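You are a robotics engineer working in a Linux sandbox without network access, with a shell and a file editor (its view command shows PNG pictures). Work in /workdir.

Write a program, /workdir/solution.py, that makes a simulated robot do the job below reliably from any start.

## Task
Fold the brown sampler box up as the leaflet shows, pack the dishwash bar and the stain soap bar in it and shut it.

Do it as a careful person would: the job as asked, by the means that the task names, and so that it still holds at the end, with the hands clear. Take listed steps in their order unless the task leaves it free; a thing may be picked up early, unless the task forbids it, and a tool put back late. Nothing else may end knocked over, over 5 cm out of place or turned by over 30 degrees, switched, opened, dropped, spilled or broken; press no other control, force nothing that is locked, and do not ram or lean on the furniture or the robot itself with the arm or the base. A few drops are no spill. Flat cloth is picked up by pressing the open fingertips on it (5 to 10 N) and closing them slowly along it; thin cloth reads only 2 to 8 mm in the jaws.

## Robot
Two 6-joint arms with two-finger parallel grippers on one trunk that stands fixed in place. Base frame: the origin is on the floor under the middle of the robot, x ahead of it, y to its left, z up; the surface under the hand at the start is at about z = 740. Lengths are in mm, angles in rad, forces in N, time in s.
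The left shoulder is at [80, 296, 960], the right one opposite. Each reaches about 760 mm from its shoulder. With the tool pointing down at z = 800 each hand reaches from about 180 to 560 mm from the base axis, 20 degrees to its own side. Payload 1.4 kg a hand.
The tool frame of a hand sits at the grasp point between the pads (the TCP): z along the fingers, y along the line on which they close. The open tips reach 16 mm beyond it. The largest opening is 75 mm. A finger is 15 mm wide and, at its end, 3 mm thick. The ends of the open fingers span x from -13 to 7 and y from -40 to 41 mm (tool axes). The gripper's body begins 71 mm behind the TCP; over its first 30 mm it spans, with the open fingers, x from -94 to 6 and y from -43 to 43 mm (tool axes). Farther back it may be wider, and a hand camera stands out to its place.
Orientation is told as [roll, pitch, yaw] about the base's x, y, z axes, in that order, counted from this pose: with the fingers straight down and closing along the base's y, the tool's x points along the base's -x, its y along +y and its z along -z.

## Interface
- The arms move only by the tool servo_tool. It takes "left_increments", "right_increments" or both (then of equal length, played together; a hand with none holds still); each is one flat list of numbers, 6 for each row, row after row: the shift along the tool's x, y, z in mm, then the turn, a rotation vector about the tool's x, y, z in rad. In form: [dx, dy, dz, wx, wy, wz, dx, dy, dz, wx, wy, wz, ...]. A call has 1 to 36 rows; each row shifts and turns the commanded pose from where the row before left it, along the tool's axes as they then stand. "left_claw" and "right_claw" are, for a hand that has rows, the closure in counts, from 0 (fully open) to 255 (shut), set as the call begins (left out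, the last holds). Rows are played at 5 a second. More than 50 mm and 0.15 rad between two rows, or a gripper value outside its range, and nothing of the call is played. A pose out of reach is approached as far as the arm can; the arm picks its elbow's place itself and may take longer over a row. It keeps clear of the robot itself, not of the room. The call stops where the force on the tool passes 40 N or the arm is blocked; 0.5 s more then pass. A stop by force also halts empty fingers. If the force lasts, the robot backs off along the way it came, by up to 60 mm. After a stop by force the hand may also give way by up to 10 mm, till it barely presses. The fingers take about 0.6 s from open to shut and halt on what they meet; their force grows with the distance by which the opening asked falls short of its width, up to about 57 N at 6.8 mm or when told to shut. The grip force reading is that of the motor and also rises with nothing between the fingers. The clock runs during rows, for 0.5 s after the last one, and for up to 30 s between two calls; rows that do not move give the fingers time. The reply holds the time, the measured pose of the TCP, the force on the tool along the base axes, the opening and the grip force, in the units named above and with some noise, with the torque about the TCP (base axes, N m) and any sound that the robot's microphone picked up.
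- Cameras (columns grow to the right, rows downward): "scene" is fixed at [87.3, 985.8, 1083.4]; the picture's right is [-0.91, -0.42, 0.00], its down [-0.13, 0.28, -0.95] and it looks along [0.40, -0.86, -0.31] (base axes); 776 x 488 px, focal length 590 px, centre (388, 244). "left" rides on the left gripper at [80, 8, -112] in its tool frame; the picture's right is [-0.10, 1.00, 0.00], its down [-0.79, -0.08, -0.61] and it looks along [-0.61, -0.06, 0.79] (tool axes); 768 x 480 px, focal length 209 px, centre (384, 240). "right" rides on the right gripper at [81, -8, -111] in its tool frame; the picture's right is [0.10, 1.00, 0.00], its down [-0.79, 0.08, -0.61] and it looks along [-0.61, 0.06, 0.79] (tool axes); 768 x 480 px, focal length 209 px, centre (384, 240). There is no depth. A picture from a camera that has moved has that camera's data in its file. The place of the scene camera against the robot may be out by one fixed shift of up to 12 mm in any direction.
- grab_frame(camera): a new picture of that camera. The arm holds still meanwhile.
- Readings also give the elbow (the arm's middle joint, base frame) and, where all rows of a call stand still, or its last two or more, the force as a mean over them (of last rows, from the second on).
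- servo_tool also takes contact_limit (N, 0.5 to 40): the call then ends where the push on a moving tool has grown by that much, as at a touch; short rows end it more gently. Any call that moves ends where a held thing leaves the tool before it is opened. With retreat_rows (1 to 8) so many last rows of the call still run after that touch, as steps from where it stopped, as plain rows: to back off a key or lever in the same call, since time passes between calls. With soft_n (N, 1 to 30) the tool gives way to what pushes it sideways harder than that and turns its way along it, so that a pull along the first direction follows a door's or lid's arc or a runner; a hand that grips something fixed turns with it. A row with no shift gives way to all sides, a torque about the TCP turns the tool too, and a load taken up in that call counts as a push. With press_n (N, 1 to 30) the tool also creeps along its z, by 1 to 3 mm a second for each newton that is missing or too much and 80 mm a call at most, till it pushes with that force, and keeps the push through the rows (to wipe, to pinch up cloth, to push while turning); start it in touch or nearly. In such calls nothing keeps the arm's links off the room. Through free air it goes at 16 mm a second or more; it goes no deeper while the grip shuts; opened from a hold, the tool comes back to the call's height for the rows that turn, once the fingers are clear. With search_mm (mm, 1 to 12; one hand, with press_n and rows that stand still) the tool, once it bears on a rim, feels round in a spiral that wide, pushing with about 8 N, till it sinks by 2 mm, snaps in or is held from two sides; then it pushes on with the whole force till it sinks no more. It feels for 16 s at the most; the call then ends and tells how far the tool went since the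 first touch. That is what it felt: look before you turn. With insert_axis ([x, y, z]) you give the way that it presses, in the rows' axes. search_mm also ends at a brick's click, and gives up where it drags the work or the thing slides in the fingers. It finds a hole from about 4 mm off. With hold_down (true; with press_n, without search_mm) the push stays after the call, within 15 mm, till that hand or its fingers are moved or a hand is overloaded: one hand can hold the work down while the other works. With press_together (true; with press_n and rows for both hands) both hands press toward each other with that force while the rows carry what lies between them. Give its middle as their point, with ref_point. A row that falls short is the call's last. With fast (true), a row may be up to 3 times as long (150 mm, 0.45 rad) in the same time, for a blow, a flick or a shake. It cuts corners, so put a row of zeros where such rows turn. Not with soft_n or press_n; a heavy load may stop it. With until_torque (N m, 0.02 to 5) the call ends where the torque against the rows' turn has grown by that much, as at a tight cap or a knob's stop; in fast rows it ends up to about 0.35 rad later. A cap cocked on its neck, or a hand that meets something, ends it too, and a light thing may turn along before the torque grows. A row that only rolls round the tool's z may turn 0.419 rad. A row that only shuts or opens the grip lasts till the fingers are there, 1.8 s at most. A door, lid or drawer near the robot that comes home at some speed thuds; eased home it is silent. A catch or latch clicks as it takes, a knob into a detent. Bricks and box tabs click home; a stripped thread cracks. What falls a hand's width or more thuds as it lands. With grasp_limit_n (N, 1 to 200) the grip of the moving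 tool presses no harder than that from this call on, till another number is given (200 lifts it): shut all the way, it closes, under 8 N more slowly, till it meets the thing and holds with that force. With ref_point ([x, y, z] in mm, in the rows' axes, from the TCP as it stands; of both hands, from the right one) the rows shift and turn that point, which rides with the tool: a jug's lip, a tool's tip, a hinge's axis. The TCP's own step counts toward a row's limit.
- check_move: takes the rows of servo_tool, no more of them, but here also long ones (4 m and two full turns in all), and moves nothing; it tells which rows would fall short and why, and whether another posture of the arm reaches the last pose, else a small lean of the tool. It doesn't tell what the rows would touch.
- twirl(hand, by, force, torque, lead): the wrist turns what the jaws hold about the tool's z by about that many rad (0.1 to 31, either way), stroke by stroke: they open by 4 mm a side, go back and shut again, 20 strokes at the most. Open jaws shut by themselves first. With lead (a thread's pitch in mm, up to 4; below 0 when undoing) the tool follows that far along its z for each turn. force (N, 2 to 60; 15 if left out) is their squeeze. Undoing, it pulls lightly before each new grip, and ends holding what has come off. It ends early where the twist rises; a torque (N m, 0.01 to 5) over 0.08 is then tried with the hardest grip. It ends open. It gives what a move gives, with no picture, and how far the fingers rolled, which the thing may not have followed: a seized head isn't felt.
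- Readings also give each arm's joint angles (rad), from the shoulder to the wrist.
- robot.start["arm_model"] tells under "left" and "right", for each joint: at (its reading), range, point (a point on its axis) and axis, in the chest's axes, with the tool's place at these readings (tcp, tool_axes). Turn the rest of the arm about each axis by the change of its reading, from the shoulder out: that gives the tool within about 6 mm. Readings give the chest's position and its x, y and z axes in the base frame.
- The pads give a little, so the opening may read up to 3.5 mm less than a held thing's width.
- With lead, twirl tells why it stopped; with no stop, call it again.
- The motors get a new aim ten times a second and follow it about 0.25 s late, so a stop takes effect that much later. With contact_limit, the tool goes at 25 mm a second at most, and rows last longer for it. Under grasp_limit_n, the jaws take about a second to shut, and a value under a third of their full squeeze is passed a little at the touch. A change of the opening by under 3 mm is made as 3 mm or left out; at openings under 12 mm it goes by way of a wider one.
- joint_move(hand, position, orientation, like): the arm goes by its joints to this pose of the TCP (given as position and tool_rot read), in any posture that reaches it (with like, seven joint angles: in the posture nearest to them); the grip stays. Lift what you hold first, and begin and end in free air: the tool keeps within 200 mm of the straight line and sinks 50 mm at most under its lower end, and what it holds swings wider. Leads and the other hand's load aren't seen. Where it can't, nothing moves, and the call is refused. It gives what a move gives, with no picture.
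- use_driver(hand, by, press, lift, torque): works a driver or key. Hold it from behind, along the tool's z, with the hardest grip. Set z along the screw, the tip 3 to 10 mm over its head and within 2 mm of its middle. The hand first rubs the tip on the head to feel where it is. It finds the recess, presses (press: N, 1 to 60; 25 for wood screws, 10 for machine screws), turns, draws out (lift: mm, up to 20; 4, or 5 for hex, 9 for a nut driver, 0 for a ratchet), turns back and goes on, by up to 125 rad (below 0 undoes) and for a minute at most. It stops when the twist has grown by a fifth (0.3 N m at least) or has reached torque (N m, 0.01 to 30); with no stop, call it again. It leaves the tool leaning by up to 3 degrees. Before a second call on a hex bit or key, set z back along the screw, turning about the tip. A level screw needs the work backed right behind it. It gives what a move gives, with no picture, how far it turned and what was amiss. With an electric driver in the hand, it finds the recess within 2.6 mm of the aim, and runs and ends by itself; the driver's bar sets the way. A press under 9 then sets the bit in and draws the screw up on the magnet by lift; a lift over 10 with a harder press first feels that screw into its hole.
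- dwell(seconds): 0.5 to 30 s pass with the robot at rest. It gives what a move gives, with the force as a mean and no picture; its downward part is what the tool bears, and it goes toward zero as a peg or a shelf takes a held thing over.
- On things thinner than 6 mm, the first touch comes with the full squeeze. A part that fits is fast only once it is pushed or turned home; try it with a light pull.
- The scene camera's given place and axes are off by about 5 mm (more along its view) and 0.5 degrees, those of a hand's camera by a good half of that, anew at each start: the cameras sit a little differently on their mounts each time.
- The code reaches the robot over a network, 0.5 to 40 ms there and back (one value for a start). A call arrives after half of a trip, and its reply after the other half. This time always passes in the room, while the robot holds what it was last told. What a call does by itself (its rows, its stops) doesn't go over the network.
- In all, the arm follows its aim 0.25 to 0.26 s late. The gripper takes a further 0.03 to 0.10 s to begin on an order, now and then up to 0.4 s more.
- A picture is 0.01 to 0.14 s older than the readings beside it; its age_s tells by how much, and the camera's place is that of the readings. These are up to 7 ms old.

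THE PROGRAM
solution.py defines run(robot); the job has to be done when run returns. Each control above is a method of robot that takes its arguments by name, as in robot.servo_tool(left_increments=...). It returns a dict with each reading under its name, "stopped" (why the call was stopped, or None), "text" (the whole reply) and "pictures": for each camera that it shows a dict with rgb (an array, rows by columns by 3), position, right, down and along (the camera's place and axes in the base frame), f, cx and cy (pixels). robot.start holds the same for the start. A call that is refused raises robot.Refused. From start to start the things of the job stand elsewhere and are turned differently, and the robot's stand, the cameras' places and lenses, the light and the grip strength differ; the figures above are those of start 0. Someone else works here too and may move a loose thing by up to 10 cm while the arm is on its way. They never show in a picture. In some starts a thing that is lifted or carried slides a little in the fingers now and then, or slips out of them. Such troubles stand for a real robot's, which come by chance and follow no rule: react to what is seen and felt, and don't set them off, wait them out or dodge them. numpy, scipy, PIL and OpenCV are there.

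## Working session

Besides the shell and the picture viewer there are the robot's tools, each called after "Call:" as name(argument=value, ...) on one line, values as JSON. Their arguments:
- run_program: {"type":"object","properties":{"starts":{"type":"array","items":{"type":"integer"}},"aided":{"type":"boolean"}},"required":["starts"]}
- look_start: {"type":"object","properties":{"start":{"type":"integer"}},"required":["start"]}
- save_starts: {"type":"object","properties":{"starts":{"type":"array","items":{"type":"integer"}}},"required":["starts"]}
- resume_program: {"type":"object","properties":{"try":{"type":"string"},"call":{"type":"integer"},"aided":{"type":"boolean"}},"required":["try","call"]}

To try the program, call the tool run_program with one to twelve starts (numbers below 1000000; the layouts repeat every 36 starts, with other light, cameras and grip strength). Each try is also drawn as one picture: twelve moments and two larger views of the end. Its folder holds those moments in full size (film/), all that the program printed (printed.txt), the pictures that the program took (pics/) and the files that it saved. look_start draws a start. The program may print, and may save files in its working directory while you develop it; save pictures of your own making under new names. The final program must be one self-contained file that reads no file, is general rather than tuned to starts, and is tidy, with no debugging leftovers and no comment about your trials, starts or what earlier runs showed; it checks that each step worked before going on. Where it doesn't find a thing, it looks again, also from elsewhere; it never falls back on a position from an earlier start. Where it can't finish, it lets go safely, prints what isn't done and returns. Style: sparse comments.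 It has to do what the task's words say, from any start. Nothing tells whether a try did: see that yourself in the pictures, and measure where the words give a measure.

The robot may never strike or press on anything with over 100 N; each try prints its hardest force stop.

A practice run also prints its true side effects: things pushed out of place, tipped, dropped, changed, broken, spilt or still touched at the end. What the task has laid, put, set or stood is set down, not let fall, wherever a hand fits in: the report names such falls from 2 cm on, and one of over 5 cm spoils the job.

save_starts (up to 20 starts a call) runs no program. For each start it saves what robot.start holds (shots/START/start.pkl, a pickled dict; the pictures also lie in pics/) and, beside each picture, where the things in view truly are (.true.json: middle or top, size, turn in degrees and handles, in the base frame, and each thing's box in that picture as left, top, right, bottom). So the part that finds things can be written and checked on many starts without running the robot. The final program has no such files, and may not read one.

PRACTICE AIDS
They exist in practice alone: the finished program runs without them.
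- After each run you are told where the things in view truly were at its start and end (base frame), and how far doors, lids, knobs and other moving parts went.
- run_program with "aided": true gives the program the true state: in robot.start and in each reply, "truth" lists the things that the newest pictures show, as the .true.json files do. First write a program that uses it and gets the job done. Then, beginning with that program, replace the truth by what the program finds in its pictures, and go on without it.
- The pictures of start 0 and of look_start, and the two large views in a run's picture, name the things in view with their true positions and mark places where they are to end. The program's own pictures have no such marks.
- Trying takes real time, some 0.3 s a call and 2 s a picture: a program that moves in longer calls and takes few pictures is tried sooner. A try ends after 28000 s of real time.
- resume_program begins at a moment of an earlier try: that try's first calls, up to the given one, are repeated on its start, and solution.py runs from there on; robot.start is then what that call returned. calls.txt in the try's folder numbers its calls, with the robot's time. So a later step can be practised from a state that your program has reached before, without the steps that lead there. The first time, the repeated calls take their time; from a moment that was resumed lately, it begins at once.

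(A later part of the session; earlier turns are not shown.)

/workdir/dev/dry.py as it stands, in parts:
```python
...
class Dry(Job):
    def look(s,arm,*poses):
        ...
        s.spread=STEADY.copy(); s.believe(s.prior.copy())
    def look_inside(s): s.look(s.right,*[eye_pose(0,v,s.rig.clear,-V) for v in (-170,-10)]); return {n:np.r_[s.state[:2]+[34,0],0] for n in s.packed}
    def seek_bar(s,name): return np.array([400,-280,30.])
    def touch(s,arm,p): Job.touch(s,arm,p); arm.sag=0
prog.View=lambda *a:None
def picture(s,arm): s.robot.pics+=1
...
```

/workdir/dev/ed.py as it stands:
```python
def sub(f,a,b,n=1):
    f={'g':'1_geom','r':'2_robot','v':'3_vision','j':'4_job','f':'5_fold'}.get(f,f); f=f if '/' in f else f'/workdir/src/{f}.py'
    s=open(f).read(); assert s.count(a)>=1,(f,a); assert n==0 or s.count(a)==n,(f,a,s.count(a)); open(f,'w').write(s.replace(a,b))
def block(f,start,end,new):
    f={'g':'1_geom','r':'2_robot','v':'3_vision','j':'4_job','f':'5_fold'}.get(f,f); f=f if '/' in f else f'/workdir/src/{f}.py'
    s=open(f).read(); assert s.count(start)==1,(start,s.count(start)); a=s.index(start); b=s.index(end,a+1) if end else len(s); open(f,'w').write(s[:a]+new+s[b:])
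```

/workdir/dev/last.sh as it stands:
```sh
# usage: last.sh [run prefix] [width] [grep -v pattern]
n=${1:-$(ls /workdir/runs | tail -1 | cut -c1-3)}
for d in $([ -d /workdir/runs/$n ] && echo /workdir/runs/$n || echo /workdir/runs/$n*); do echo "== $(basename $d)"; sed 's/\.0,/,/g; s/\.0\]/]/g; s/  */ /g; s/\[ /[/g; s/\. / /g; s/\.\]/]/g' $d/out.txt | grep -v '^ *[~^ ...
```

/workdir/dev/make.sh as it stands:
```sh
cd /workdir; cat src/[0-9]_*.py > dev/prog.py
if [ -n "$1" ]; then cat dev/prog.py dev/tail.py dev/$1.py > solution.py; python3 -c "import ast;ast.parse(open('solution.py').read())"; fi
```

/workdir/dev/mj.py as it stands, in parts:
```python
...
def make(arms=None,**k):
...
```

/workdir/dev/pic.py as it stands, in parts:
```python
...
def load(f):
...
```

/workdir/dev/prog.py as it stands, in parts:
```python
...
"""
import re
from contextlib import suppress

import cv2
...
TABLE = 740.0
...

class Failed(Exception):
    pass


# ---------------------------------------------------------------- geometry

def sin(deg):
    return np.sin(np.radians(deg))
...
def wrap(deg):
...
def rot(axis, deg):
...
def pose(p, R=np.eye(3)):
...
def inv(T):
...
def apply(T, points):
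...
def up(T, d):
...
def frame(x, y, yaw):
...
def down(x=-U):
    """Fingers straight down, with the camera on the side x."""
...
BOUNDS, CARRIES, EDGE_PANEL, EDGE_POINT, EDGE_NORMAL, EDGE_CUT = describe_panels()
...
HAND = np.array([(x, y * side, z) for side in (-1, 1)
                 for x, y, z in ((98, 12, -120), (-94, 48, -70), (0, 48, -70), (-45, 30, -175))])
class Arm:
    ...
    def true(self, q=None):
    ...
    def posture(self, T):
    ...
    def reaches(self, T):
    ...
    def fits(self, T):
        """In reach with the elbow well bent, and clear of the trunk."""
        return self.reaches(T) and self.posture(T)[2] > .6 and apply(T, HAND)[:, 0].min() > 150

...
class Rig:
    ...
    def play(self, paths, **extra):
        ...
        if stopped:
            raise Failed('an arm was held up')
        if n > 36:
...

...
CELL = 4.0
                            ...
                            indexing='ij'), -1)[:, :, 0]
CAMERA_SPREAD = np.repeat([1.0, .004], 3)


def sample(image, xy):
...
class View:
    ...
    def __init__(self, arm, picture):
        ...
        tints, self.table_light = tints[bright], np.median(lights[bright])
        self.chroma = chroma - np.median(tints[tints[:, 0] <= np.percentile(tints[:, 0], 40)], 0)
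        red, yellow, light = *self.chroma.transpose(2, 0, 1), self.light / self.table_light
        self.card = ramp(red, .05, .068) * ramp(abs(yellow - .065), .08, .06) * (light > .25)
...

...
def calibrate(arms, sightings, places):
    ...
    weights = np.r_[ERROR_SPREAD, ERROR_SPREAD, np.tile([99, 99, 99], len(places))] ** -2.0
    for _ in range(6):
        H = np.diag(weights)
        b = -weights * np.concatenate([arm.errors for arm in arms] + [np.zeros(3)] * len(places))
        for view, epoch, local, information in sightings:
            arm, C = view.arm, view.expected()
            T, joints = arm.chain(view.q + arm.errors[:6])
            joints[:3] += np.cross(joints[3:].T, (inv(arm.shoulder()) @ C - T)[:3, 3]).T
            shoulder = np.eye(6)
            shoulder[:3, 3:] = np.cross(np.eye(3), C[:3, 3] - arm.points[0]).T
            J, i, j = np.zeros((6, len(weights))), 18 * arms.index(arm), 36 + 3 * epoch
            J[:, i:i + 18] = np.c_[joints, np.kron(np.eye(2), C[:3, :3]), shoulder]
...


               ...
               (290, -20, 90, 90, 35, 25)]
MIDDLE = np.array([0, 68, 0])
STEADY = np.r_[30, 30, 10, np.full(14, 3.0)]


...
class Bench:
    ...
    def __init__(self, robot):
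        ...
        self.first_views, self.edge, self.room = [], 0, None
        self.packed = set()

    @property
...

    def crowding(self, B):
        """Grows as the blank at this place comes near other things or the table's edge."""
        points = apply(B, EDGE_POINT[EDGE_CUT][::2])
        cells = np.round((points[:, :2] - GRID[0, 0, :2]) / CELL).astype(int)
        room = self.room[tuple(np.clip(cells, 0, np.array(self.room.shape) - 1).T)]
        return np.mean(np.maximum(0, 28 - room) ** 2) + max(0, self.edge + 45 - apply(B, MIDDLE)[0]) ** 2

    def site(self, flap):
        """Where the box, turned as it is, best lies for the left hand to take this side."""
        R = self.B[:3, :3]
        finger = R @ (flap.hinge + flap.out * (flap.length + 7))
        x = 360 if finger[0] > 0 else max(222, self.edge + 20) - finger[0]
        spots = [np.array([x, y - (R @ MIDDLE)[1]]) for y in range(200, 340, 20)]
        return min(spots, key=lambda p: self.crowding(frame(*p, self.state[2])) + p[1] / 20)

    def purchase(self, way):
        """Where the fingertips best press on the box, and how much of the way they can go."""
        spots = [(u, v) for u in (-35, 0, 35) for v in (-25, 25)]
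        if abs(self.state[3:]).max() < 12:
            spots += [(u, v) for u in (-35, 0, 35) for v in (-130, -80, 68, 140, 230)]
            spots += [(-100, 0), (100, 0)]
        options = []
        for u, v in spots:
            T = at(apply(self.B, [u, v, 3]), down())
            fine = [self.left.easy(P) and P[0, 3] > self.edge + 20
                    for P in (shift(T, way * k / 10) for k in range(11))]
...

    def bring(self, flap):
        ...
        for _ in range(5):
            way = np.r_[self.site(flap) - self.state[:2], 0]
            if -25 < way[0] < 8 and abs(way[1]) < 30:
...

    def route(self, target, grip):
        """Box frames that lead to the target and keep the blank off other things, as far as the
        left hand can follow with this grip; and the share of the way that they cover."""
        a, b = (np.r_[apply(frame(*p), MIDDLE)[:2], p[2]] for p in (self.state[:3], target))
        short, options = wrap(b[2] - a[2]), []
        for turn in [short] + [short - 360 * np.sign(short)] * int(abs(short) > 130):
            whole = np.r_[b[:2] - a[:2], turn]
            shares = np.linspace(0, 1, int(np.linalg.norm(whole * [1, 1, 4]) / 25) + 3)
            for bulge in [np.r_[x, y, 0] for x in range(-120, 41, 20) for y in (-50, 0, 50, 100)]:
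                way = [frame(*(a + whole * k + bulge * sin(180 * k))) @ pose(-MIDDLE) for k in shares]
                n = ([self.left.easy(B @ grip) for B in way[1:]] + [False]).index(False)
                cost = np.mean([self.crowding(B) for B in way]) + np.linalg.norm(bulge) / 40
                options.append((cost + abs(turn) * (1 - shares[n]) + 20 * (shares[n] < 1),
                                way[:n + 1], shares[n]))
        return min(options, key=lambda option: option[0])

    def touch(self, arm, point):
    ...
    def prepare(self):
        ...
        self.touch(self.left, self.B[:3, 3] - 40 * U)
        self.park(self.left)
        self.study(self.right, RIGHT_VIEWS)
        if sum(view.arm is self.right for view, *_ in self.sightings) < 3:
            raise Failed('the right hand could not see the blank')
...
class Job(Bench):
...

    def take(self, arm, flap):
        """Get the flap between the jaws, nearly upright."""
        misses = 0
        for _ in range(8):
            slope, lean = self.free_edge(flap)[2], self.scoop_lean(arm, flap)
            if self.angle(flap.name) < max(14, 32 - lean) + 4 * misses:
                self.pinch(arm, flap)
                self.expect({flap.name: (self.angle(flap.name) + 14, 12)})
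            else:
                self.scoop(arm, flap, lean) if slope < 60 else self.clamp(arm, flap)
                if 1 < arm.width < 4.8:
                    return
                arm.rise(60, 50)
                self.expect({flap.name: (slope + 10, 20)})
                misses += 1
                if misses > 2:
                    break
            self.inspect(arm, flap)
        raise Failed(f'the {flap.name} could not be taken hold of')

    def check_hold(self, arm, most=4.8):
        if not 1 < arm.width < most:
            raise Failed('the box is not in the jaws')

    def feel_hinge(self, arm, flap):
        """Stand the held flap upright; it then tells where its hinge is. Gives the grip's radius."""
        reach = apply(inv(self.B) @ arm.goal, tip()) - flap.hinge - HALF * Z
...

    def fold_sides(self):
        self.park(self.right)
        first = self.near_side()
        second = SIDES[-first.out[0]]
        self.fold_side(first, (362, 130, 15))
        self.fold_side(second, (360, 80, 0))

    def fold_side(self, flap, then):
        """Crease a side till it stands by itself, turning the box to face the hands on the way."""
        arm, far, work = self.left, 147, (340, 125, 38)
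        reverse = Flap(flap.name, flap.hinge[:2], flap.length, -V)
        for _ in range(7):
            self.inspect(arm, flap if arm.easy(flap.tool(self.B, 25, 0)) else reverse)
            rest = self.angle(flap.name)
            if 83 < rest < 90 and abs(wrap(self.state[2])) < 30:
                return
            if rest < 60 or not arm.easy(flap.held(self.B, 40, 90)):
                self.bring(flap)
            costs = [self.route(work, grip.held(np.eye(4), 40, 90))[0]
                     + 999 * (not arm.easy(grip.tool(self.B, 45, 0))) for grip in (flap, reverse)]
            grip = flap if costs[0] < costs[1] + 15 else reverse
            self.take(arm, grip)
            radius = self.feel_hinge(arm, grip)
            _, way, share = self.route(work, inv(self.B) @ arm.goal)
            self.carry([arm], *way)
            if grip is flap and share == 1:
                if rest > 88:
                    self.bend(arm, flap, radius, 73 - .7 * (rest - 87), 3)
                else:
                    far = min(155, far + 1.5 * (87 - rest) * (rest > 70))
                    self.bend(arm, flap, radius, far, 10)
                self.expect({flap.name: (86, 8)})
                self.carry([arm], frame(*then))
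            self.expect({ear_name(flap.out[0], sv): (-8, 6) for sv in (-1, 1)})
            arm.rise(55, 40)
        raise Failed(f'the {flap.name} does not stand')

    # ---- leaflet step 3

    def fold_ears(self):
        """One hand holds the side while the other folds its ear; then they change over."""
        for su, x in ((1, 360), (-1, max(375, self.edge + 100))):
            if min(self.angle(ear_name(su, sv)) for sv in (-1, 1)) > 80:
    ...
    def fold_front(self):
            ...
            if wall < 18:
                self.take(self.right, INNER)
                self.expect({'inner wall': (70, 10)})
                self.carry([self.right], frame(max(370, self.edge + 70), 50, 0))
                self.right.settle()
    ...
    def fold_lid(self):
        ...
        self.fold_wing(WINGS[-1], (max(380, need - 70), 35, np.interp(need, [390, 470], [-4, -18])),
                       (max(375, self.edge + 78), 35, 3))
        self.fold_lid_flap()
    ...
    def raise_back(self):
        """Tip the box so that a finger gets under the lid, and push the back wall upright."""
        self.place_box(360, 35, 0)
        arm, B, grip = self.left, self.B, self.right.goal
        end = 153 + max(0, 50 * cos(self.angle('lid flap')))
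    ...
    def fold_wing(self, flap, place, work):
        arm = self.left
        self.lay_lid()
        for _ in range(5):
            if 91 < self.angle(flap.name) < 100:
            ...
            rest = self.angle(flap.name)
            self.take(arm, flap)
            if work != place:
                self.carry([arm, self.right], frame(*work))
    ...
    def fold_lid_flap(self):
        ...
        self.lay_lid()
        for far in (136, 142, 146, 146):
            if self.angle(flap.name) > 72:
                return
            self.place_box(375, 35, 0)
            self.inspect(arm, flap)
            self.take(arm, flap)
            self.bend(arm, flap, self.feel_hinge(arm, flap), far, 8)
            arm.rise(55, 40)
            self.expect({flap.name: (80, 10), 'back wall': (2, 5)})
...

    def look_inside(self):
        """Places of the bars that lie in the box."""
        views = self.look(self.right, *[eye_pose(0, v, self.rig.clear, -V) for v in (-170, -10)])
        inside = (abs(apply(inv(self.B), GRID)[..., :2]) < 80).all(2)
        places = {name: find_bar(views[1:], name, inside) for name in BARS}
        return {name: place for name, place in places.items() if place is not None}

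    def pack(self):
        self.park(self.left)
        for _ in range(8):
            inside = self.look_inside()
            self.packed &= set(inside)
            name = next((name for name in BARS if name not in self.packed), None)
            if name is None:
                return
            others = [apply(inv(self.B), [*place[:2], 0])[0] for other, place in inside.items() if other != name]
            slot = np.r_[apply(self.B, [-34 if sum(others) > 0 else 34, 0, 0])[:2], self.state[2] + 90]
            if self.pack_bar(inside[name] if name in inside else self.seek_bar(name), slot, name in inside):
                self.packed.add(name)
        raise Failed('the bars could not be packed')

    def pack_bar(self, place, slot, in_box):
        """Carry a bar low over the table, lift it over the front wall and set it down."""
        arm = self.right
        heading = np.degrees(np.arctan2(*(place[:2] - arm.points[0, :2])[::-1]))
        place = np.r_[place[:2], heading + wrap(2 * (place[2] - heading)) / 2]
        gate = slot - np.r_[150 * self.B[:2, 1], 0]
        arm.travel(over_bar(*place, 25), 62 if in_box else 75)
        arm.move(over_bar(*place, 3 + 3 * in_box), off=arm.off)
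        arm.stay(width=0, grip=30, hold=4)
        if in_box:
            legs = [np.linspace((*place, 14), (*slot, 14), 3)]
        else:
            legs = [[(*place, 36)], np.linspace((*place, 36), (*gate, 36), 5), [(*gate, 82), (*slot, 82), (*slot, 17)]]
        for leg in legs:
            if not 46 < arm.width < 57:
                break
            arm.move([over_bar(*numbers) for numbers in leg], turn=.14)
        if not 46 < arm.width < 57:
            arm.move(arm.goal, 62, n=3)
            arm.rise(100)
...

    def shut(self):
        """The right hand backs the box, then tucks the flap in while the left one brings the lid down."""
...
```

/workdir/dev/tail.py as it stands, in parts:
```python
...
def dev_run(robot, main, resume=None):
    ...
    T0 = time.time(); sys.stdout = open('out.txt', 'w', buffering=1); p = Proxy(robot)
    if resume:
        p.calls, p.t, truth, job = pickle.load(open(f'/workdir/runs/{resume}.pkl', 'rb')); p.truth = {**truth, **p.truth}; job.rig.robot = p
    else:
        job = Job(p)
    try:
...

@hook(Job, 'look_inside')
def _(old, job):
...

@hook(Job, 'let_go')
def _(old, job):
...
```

```bash
cd /workdir/dev; cat > t2.py <<'EOF'
from mj import *
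S,job=make(); arm=job.left
for cs in (V,-V):
  flap=Flap('left side',(-86.5,10),58.5,cs); print('cam',cs)
  for yaw in (-75,-60,-45,-35,-25,-15,0,30,45,60):
    row=[]
    for y in (0,60,130,200,260,320,380):
        ok=[x for x in range(270,480,10) if all(arm.reaches(T) and apply(T,HAND)[:,0].min()>140 and abs(arm.posture(T)[5])<1.98 for T in (flap.held(frame(x,y,yaw),40,a) for a in (90,151)))]
        if ok: row.append((y,min(ok),max(ok)))
    print(yaw,'com+%d'%(-68*sin(yaw)),row)
EOF
python3 t2.py; python3 - <<'EOF'
import json,numpy as np
for n in range(36):
    t=json.load(open(f'/workdir/shots/{n}/pics/000_scene.true.json')); t=t['things'] if isinstance(t,dict) else t
    if n<4: print([(k['name'],k['centre']) for k in t if 'sampler box' not in k['name']][:8])
EOF
```

```text
cam [0. 1. 0.]
-75 com+65 []
-60 com+58 []
-45 com+48 [(200, 300, 300)]
-35 com+39 []
-25 com+28 [(260, 300, 310)]
-15 com+17 [(260, 300, 300), (320, 300, 320)]
0 com+0 [(200, 280, 290), (260, 280, 300), (320, 280, 310), (380, 280, 300)]
30 com+-33 [(0, 280, 320), (60, 280, 330), (130, 280, 330), (200, 280, 330), (260, 280, 320), (320, 280, 310), (380, 280, 290)]
45 com+-48 [(0, 290, 390), (60, 290, 390), (130, 290, 380), (200, 290, 370), (260, 290, 350), (320, 290, 330), (380, 290, 300)]
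60 com+-58 [(0, 290, 430), (60, 290, 450), (130, 290, 450), (200, 290, 420), (260, 290, 400), (320, 290, 360), (380, 290, 320)]
cam [-0. -1. -0.]
-75 com+65 [(200, 270, 330), (260, 270, 390), (320, 270, 440), (380, 270, 470)]
-60 com+58 [(200, 270, 300), (260, 270, 340), (320, 270, 370), (380, 270, 400)]
-45 com+48 [(200, 280, 280), (260, 280, 310), (320, 280, 340), (380, 280, 350)]
-35 com+39 [(200, 280, 280), (260, 280, 300), (320, 280, 320), (380, 280, 330)]
-25 com+28 [(200, 270, 280), (260, 270, 300), (320, 270, 310), (380, 270, 310)]
-15 com+17 [(130, 270, 270), (200, 270, 290), (260, 270, 300), (320, 270, 300), (380, 270, 300)]
0 com+0 [(200, 280, 300), (260, 280, 310), (320, 280, 300), (380, 280, 290)]
30 com+-33 [(320, 310, 330)]
45 com+-48 []
60 com+-58 []
[('dishwash bar', [364.0, -214.0, 749.0]), ('stain soap bar', [553.0, -215.0, 749.0])]
[('dishwash bar', [299.0, -233.0, 749.0]), ('stain soap bar', [479.0, -234.0, 749.0])]
[('dishwash bar', [493.0, -235.0, 749.0]), ('stain soap bar', [634.0, -219.0, 749.0])]
[('dishwash bar', [340.0, -275.0, 749.0]), ('stain soap bar', [466.0, -262.0, 749.0])]
```

```bash
cd /workdir; sh dev/last.sh 046_start25 150 2>&1 | sed -n 14,34p; python3 dev/pic.py 4 046_start25:97,99,137,139
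```

```text
bar dish [288 -260 106] err [1.7 -2.4 -0.4] c 90
bar stai [420 -264 50] err [2.8 -3.1 -0.4] c 94
MARK tidy_bars c94 t135 pics33 real82 cpu8
L4 c99 t142 fold_side q0.00 [384 324 -170] e[10.7 56.4 0 ] 
L5 c103 t147 fold_side q0.99 [374 269 -169] e[1 1 0.2] 
 STOP 109 row 1 (left hand): F at 40 N (the readings take>pinch:1054
FAILED an arm was held up fold_sides:1155>fold_side:1172>take:1104>pinch:1054>stay:332
L6 c120 t173 fold_side q0.00 [380 328 -169] e[7.7 60.4 0.2] 
L7 c124 t178 fold_side q0.99 [374 268 -169] e[1.2 0.1 0.2] 
L8 c139 t203 take q0.00 [360 324 -179] e[-12.3 57.4 -9.8] RS22(-6)
L9 c143 t208 take q0.99 [374 267 -169] e[1.5 0.7 0.1] RS22(-2)
 felt r37 w2.2 [7.8 -4.3]
L10 c161 t248 fold_side q0.98 [270 181 -7] e[-0.5 -0.3 -0.1] RS50(-0) RB0(+0) RF38(-43)
L11 c172 t263 bring q0.98 [350 136 -2] e[1 -0.6 -0.4] RF37(-40)
L12 c183 t275 bring q0.98 [358 133 -2] e[1.3 0.2 0 ] RF37(-40)
 felt r28 w2.2 [3 -0.5]
L13 c205 t317 fold_side q0.99 [355 132 17] e[1.2 0 -0.4] RS88(-0) RB-12(-0) RF-4(+0)
L14 c209 t321 fold_side q0.98 [355 131 17] e[0.7 -0.6 -0.2] 
L15 c220 t334 bring q0.99 [368 136 17] e[0.5 -0.1 -0.1] RS87(+7)
L16 c235 t359 take q0.98 [367 138 17] e[-3 0.8 -0.1] LS22(-1)
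 SHORT 236 take>scoop:1082 ['left hand out of reach, approached as far as the arm can: row 7 (row 7: the arm would meet']
```

View /workdir/dev/v.png

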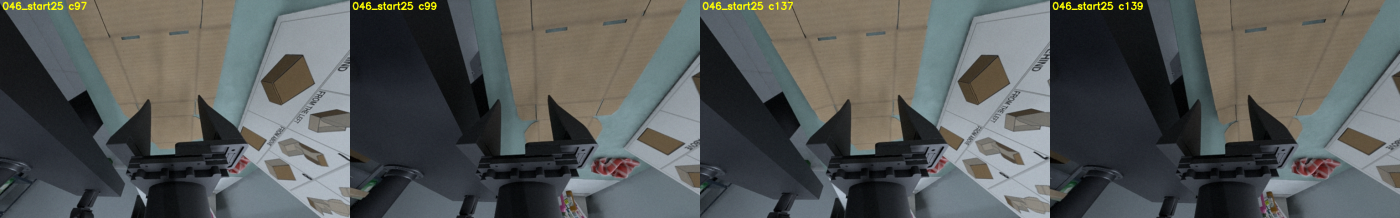

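```bash
cd /workdir/dev; cat > t2.py <<'EOF'
from t3 import *
o=[]
for n in range(36):
  for cam in ('left','right'):
    v=View(A(),pic.load(f'/workdir/shots/{n}/pics/000_{cam}.png')); ch=-np.diff(v.rgb,axis=2)/v.light[...,None]
    t=np.median(ch[v.table>.9],0); c=np.median(ch[v.card>.9],0) if (v.card>.9).sum()>8000 else t*np.nan
    o.append(np.r_[t,c,v.table_light])
o=np.array(o); print(np.nanpercentile(o,[0,5,50,95,100],axis=0)); print(np.nanpercentile(o[:,2]-o[:,0],[0,50,100]))
EOF
python3 t2.py
```

```text
[[ -0.066  -0.009   0.023   0.041 334.234]
 [ -0.058  -0.004   0.032   0.048 358.972]
 [ -0.04    0.009   0.053   0.058 430.578]
 [ -0.028   0.022   0.069   0.069 486.779]
 [ -0.022   0.028   0.077   0.073 559.837]]
[0.089 0.093 0.099]
```

```bash
cd /workdir/dev; cat > ld.py <<'EOF'
import pickle,sys,types; import prog; from prog import *
np.set_printoptions(precision=1,suppress=True,linewidth=200)
class Un(pickle.Unpickler):
    def find_class(s,m,n): return getattr(prog,n) if hasattr(prog,n) and not m.startswith(('numpy','builtins')) else super().find_class(m,n)
def job(tag): return Un(open(f'/workdir/runs/{tag}.pkl','rb')).load()[3]
EOF
cat > t2.py <<'EOF'
from ld import *
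j=job('046_start25/mark_c143'); print(j.state[:3],j.edge)
for cs in (V,-V):
    f=Flap('right side',(86.5,10),58.5,cs); c,way,share=j.route((340,125,38),f.held(np.eye(4),37,90)); print(cs,c,share,j.left.easy(f.tool(j.B,45,0)))
    print([(apply(B,[88,-138,0])[:2].round().tolist()) for B in way[::4]], way[-1][:2,3])
r=j.room; im=np.clip(r*4,0,255).astype('u1'); cv2.imwrite('v.png',np.hstack([cv2.resize(im[::-1,::-1],None,fx=1.6,fy=1.6),cv2.resize(cv2.imread('/workdir/runs/046_start25/film/03_'+[f for f in __import__('os').listdir('/workdir/runs/046_start25/film') if f.startswith('03')][0][3:],0),(572,360))]))
EOF
python3 t2.py; ls ../runs/046_start25/film
```

```text
[ 373.9  267.3 -169.4] 172.0
[0. 1. 0.] 2.2096354538931537 1.0 False
[[262.0, 387.0], [324.0, 441.0], [394.0, 453.0], [460.0, 420.0], [508.0, 345.0], [528.0, 242.0], [514.0, 126.0]] [340. 125.]
[-0. -1. -0.] 64.80224306213029 0.7999999999999999 True
[[262.0, 387.0], [173.0, 354.0], [119.0, 296.0], [104.0, 224.0], [131.0, 150.0], [193.0, 87.0], [277.0, 45.0], [368.0, 31.0]] [288.1 173.9]
00_0s.png
01_38s.png
02_93s.png
03_133s.png
04_192s.png
05_273s.png
06_433s.png
07_600s.png
08_740s.png
09_865s.png
10_1066s.png
11_1222s.png
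```

View /workdir/dev/v.png

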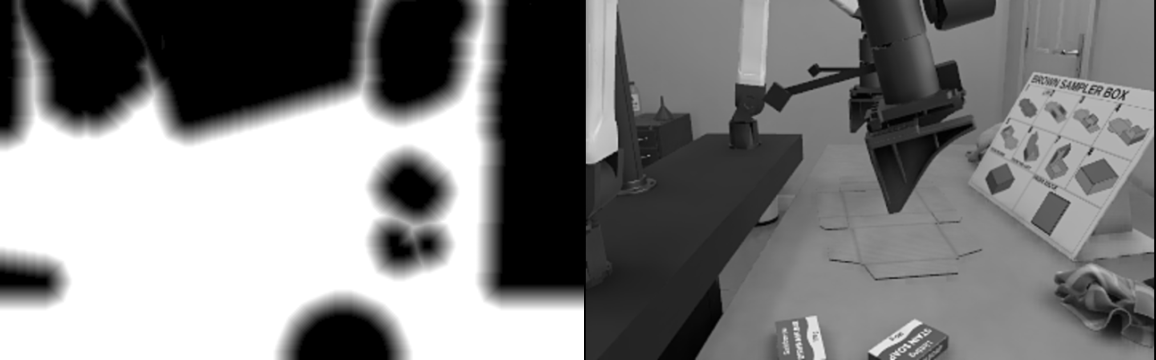

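```bash
cd /workdir/dev; python3 - <<'EOF'
from ed import *
sub('r',"apply(T, HAND)[:, 0].min() > 150","apply(T, HAND)[:, 0].min() > 165")
sub('v',"""        self.chroma = chroma - np.median(tints[tints[:, 0] <= np.percentile(tints[:, 0], 40)], 0)
""","""        tints = np.vstack([tints[tints[:, 0] < 0], [TABLE_TINT] * 20])
        self.chroma = chroma - np.median(tints[tints[:, 0] <= np.percentile(tints[:, 0], 70)], 0)
""")
sub('v',"CAMERA_SPREAD = np.repeat([1.0, .004], 3)\n","CAMERA_SPREAD = np.repeat([1.0, .004], 3)\nTABLE_TINT = -.04, .01\n")
block('j',"    def crowding(self, B):","    def purchase(",'''    def crowding(self, B):
        """Grows as the blank at this place nears other things, the table's edge or the robot."""
        points = apply(B, EDGE_POINT[EDGE_CUT][::2])
        cells = np.round((points[:, :2] - GRID[0, 0, :2]) / CELL).astype(int)
        room = self.room[tuple(np.clip(cells, 0, np.array(self.room.shape) - 1).T)]
        lacks = [self.edge + 50 - apply(B, MIDDLE)[0], 175 - apply(B, EAR_TIPS)[:, 0].min()]
        return np.mean(np.maximum(0, 28 - room) ** 2) + (np.maximum(0, lacks) ** 2).sum()

    def front(self, x, margin=60):
        """This x, or as much farther as keeps the box safely on the table."""
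        return max(x, self.edge + margin)

    def site(self, flap, yaw):
        """Where the box, turned so, best lies for the left hand to take this side."""
        R = rot(Z, yaw)
        finger, middle = R @ (flap.hinge + flap.out * (flap.length + 7)), R @ MIDDLE
        x = self.front(360, 56 - middle[0]) if finger[0] > 0 else self.front(235, 20) - finger[0]

        def cost(place):
            reach = np.linalg.norm(place[:2] + finger[:2] - self.left.points[0, :2])
            return self.crowding(frame(*place)) + place[1] / 20 + max(0, reach - 485)

        return min((np.array([x, y - middle[1], yaw]) for y in range(200, 340, 20)), key=cost)

''')
sub('j',"MIDDLE = np.array([0, 68, 0])\n","MIDDLE = np.array([0, 68, 0])\nEAR_TIPS = [(u, v, 0) for u in (-88, 88) for v in (-138, 138)]\n")
sub('j',"way = np.r_[self.site(flap) - self.state[:2], 0]","way = self.site(flap, self.state[2]) - self.state[:3]")
block('j',"    def route(self, target, grip):","    def touch(",'''    def route(self, target, grip):
        """Box frames that lead to the target and keep the blank off other things, as far as the
        left hand can follow with this grip; and the share of the way that they cover. A half turn
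        is made with the flat lid, not the raised ears, towards the robot."""
        a, b = (np.r_[apply(frame(*p), MIDDLE)[:2], p[2]] for p in (self.state[:3], target))
        whole, options = np.r_[b[:2] - a[:2], wrap(b[2] - a[2] + 60) - 60], []
        shares = np.linspace(0, 1, int(np.linalg.norm(whole * [1, 1, 4]) / 25) + 3)
        for bulge in [np.r_[x, y, 0] for x in range(-120, 41, 20) for y in (-50, 0, 50, 100)]:
            way = [frame(*(a + whole * k + bulge * sin(180 * k))) @ pose(-MIDDLE) for k in shares]
            n = ([self.left.easy(B @ grip) for B in way[1:]] + [False]).index(False)
            cost = np.mean([self.crowding(B) for B in way]) + np.linalg.norm(bulge) / 40
            cost += abs(whole[2]) * (1 - shares[n]) + 20 * (shares[n] < 1)
            options.append((cost, way[:n + 1], shares[n]))
        return min(options, key=lambda option: option[0])

''')
block('f',"    def take(self, arm, flap):","    def check_hold(",'''    def take(self, arm, flap):
        """Get the flap between the jaws, nearly upright. After a miss, it is raised more first."""
        for _ in range(6):
            slope, lean = self.free_edge(flap)[2], self.scoop_lean(arm, flap)
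            ready = self.angle(flap.name) > max(14, 32 - lean) + 4 * self.misses[flap.name]
            try:
                if not ready:
                    self.pinch(arm, flap)
                elif slope < 60:
                    self.scoop(arm, flap, lean)
                else:
                    self.clamp(arm, flap)
                if ready and 1 < arm.width < 4.8:
                    return True
            except HeldUp:
                arm.rise(55, 75)
            if ready:
                arm.rise(60, min(75, arm.width + 40))
                self.misses[flap.name] = min(3, self.misses[flap.name] + 1)
                self.expect({flap.name: (slope + 10, 20)})
                return False
            self.expect({flap.name: (self.angle(flap.name) + 14, 12)})
            self.inspect(arm, flap)
        return False

''')
sub('g',"class Failed(Exception):\n    pass\n","class Failed(Exception):\n    pass\n\n\nclass HeldUp(Failed):\n    pass\n")
sub('g',"import re\n","import re\nfrom collections import Counter\n")
sub('r',"raise Failed('an arm was held up')","raise HeldUp('an arm was held up')")
sub('j',"        self.packed = set()\n","        self.misses, self.packed = Counter(), {}\n")
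block('f',"    def fold_sides(self):","    # ---- leaflet step 3",'''    def fold_sides(self):
        self.park(self.right)
        first = self.near_side()
        second = SIDES[-first.out[0]]
        self.fold_side(first, self.site(second, 8))
        self.fold_side(second, (self.front(360), 80, 0))

    def fold_side(self, flap, then):
        """Crease a side till it stands by itself, turning the box to face the hands on the way."""
        arm, far = self.left, 147
        reverse = Flap(flap.name, flap.hinge[:2], flap.length, -V)
        work = self.front(360, 80), 130, 15
        if flap is SIDES[-1]:
            work = np.interp(self.edge, [215, 315], [340, 420]), 125, np.interp(self.edge, [215, 315], [38, 56])
        for _ in range(9):
            self.inspect(arm, flap if arm.easy(flap.tool(self.B, 25, 0)) else reverse)
            rest = self.angle(flap.name)
            if 83 < rest < 90 and abs(wrap(self.state[2])) < 30:
                return
            if rest < 40 or not any(arm.easy(grip.tool(self.B, 45, 0)) for grip in (flap, reverse)):
                self.bring(flap)
            costs = [self.route(work, grip.held(np.eye(4), 40, 90))[0]
                     + 999 * (not arm.easy(grip.tool(self.B, 45, 0))) for grip in (flap, reverse)]
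            grip = flap if costs[0] < costs[1] + 15 else reverse
            if not self.take(arm, grip):
                continue
            radius = self.feel_hinge(arm, grip)
            _, way, share = self.route(work, inv(self.B) @ arm.goal)
            self.carry([arm], *way)
            if grip is flap and share == 1:
                if rest > 88:
                    self.bend(arm, flap, radius, 73 - .7 * (rest - 87), 3)
                else:
                    far = min(155, far + 1.5 * (87 - rest) * (rest > 70))
                    self.bend(arm, flap, radius, far, 10)
                self.expect({flap.name: (86, 8)})
                self.carry([arm], *self.route(then, inv(self.B) @ arm.goal)[1])
            self.expect({ear_name(flap.out[0], sv): (-8, 12) for sv in (-1, 1)})
            arm.rise(55, 40)
        raise Failed(f'the {flap.name} does not stand')

''')
sub('f',"for su, x in ((1, 360), (-1, max(375, self.edge + 100))):","for su, x in ((1, self.front(360, 55)), (-1, self.front(375, 100))):")
sub('f',"""                self.take(self.right, INNER)
""","""                if not self.take(self.right, INNER):
                    continue
""")
sub('f',"frame(max(370, self.edge + 70), 50, 0)","frame(self.front(370, 70), 50, 0)")
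sub('f',"""        self.park(self.left)
        for _ in range(5):
            self.look_at_front()""","""        self.park(self.left)
        for _ in range(7):
            self.look_at_front()""")
sub('f',"(max(375, self.edge + 78), 35, 3))","(self.front(375, 78), 35, 3))")
sub('f',"        self.place_box(360, 35, 0)\n","        self.place_box(self.front(360), 35, 0)\n")
sub('f',"""            self.take(arm, flap)
            if work != place:""","""            if not self.take(arm, flap):
                continue
            if work != place:""")
sub('f',"""        for far in (136, 142, 146, 146):
            if self.angle(flap.name) > 72:
                return
            self.place_box(375, 35, 0)
            self.inspect(arm, flap)
            self.take(arm, flap)
            self.bend(arm, flap, self.feel_hinge(arm, flap), far, 8)
""","""        for _ in range(6):
            if self.angle(flap.name) > 72:
                return
            self.place_box(375, 35, 0)
            self.inspect(arm, flap)
            far = 144 if self.angle(flap.name) > 60 else 137
            if not self.take(arm, flap):
                continue
            self.bend(arm, flap, self.feel_hinge(arm, flap), far, 8)
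""")
sub('f',"""        self.lay_lid()
        for _ in range(5):""","""        self.lay_lid()
        for _ in range(7):""")
block('f',"    def look_inside(self):","    def shut(",'''    def look_inside(self):
        """Forget the packed bars that are not seen in their places; gives the view from above."""
        view = self.look(self.right, *[eye_pose(0, v, self.rig.clear, -V) for v in (-170, -10)])[-1]
        top = np.array([[(u, v, 21) for u in range(-18, 19, 4)] for v in range(-30, 31, 4)])
        self.packed = {name: u for name, u in self.packed.items()
                       if view.lookup(view.card, apply(self.B, top + u * U)).mean() < .4}
        return view

    def pack(self):
        self.park(self.left)
        for _ in range(8):
            view = self.look_inside()
            name = next((name for name in BARS if name not in self.packed), None)
            if name is None:
                return
            place = find_bar([view], name, (abs(apply(inv(self.B), GRID)[..., :2]) < 75).all(2))
            u = -34 if 34 in self.packed.values() else 34
            if self.pack_bar(self.seek_bar(name) if place is None else place, u):
                self.packed[name] = u
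        raise Failed('the bars could not be packed')

    def pack_bar(self, place, u):
        """Carry a bar low over the table, lift it over the front wall and set it down."""
        arm, local = self.right, apply(inv(self.B), [*place[:2], TABLE])
        in_box, in_front = abs(local).max() < 75, local[1] < -150
        heading = np.degrees(np.arctan2(*(place[:2] - arm.points[0, :2])[::-1]))
        place = np.r_[place[:2], heading + wrap(2 * (place[2] - heading)) / 2]
        slot, gate = (np.r_[apply(self.B, [u, v, 0])[:2], self.state[2] + 90] for v in (0, -150))
        arm.travel(over_bar(*place, 28), 62 if in_box else 75)
        arm.move(over_bar(*place, 3 + 3 * in_box), off=arm.off)
        arm.stay(width=0, grip=30, hold=4)
        if in_front:
            legs = [np.linspace((*place, 36), (*gate, 36), 5), [(*gate, 82), (*slot, 82), (*slot, 17)]]
        else:
            z = 14 if in_box else self.rig.clear
            legs = [np.linspace((*place, z), (*slot, z), 5), [(*slot, 17)]]
        for leg in [[(*place, 14)]] + legs:
            if 46 < arm.width < 57:
                arm.move([over_bar(*numbers) for numbers in leg], turn=.14)
        held = 46 < arm.width < 57
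        if held:
            arm.settle()
            arm.move(over_bar(*slot, 5), step=6)
        arm.move(arm.goal, 59, n=3)
        arm.move(up(arm.goal, 100))
        return held

''')
block('/workdir/dev/tail.py',"@hook(Job, 'look_inside')","@hook(Job, 'let_go')",'''@hook(Job, 'pack_bar')
def _(old, job, place, u):
    r = old(job, place, u); print('pack', place, u, r); return r


''')
sub('/workdir/dev/dry.py',"s.look(s.right,*[eye_pose(0,v,s.rig.clear,-V) for v in (-170,-10)]); return {n:np.r_[s.state[:2]+[34,0],0] for n in s.packed}","s.look(s.right,*[eye_pose(0,v,s.rig.clear,-V) for v in (-170,-10)])")
sub('/workdir/dev/dry.py',"prog.View=lambda *a:None","prog.View=lambda *a:None; prog.find_bar=lambda *a:None")
sub('/workdir/dev/tail.py',"job.rig.robot = p\n","job.rig.robot = p\n        job.__dict__ = {**Job(Proxy(types.SimpleNamespace(start=START))).__dict__, **job.__dict__}; job.packed = dict(job.packed)\n")
sub('/workdir/dev/tail.py',"    if resume:\n","    if resume:\n        START = pickle.load(open('/workdir/shots/0/start.pkl', 'rb'))\n")
EOF
sh make.sh; cd ..; python3 dev/dry.py "[(400,200,140,215),(420,100,-20,315),(400,260,-165,165),(450,260,-142,315),(450,260,145,315),(420,100,40,265),(400,150,-40,165),(400,260,-142,165)]" 2
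```

```text
400 200 140 215
 at [354.1 256.8 140. ]
  fold_sides t151 n86 p18 [360.  80.   0.];  fold_ears t306 n170 p46 [375.  70.   0.];
420 100 -20 315
 at [479.4 139.4 -20. ]
  fold_sides t158 n86 p18 [375.  80.   0.];  fold_ears t313 n170 p46 [415.  70.   0.];
400 260 -165 165
 at [ 400.  260. -165.]
  fold_sides t165 n88 p18 [360.  80.   0.];  fold_ears t320 n172 p46 [375.  70.   0.];
450 260 -142 315
 at [ 450.  260. -142.]
  unreach left fold_side>inspect>snap [511.4 196.2 866. ] 606 [ 0.2  0.3  1.9  0.9  1.6 -2.1]
  fold_sides t202 n97 p20 [375.  80.   0.];  fold_ears t358 n181 p48 [415.  70.   0.];
450 260 145 315
 at [471.  254.1 145. ]
  fold_sides t183 n95 p20 [375.  80.   0.];  fold_ears t338 n179 p48 [415.  70.   0.];
420 100 40 265
 at [406.4 153.7  40. ]
  fold_sides t152 n86 p18 [360.  80.   0.];  fold_ears t306 n170 p46 [375.  70.   0.];
400 150 -40 165
 at [339.  147.7 -40. ]
  unreach left fold_side>take>pinch [226.6 246.  865.2] 0 [ 0.3 -0.1  2.4  0.8  1.6 -0. ]
  unreach left fold_side>inspect>snap [227.9 233.1 866. ] 0 [ 0.1 -0.3  2.5  0.9  1.6  1.7]
  unreach left fold_side>bring>press [227.9 233.1 866. ] 0 [ 0.1 -0.3  2.5  0.9  1.6  1.7]
  fold_sides t195 n105 p22 [360.  80.   0.];  fold_ears t349 n189 p50 [375.  70.   0.];
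400 260 -142 165
 at [ 342.7  252.8 -142. ]
  unreach left fold_side>inspect>snap [358.1 183.  866. ] 601 [ 0.3 -0.2  2.5  0.9  1.6 -2.1]
  fold_sides t202 n105 p22 [360.  80.   0.];  fold_ears t357 n189 p50 [375.  70.   0.];
```

```bash
cd /workdir; wc -l src/*.py; cat dev/m1.py; cat dev/make.sh; ls -d [0-9]*_start* | tail -8
```

```text
  206 src/1_geom.py
  210 src/2_robot.py
  289 src/3_vision.py
  311 src/4_job.py
  597 src/5_fold.py
 1613 total


def peek(job, tag, cam='left'):
    p = job.rig.robot; p.grab_frame(camera=cam); p.grab_frame(camera='scene'); b = p.truth['']
    print(tag, p.calls, b['centre'], b['yaw'], b.get('tilt'), job.state[:3], job.left.width, job.right.width, 'tip', apply(job.left.true(), tip()))
for name in ('carry', 'bend', 'feel_hinge'):
    hook(Job, name)(lambda old, job, *a, name=name: (old(job, *a), peek(job, name))[0])
TRACE = ['scoop', ['left']]
def main(job):
    job.spread = STEADY.copy()
    flap = SIDES[-1]; arm = job.left
    job.take(arm, flap); radius = job.feel_hinge(arm, flap)
    _, way, share = job.route((340, 125, 38), inv(job.B) @ arm.goal); print(share, [np.round(B[:2, 3]) for B in way[::3]])
    job.carry([arm], *way); job.bend(arm, flap, radius, 147, 10); job.carry([arm], frame(362, 130, 15))
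    arm.here(); arm.move(arm.goal, 40, n=2); peek(job, 'open'); arm.move([arm.goal, up(arm.goal, 55)]); peek(job, 'up')
def run(robot): dev_run(robot, main, '046_start2/mark_c114')
cd /workdir; cat src/[0-9]_*.py > dev/prog.py
if [ -n "$1" ]; then cat dev/prog.py dev/tail.py dev/$1.py > solution.py; python3 -c "import ast;ast.parse(open('solution.py').read())"; fils: cannot access '[0-9]*_start*': No such file or directory
```

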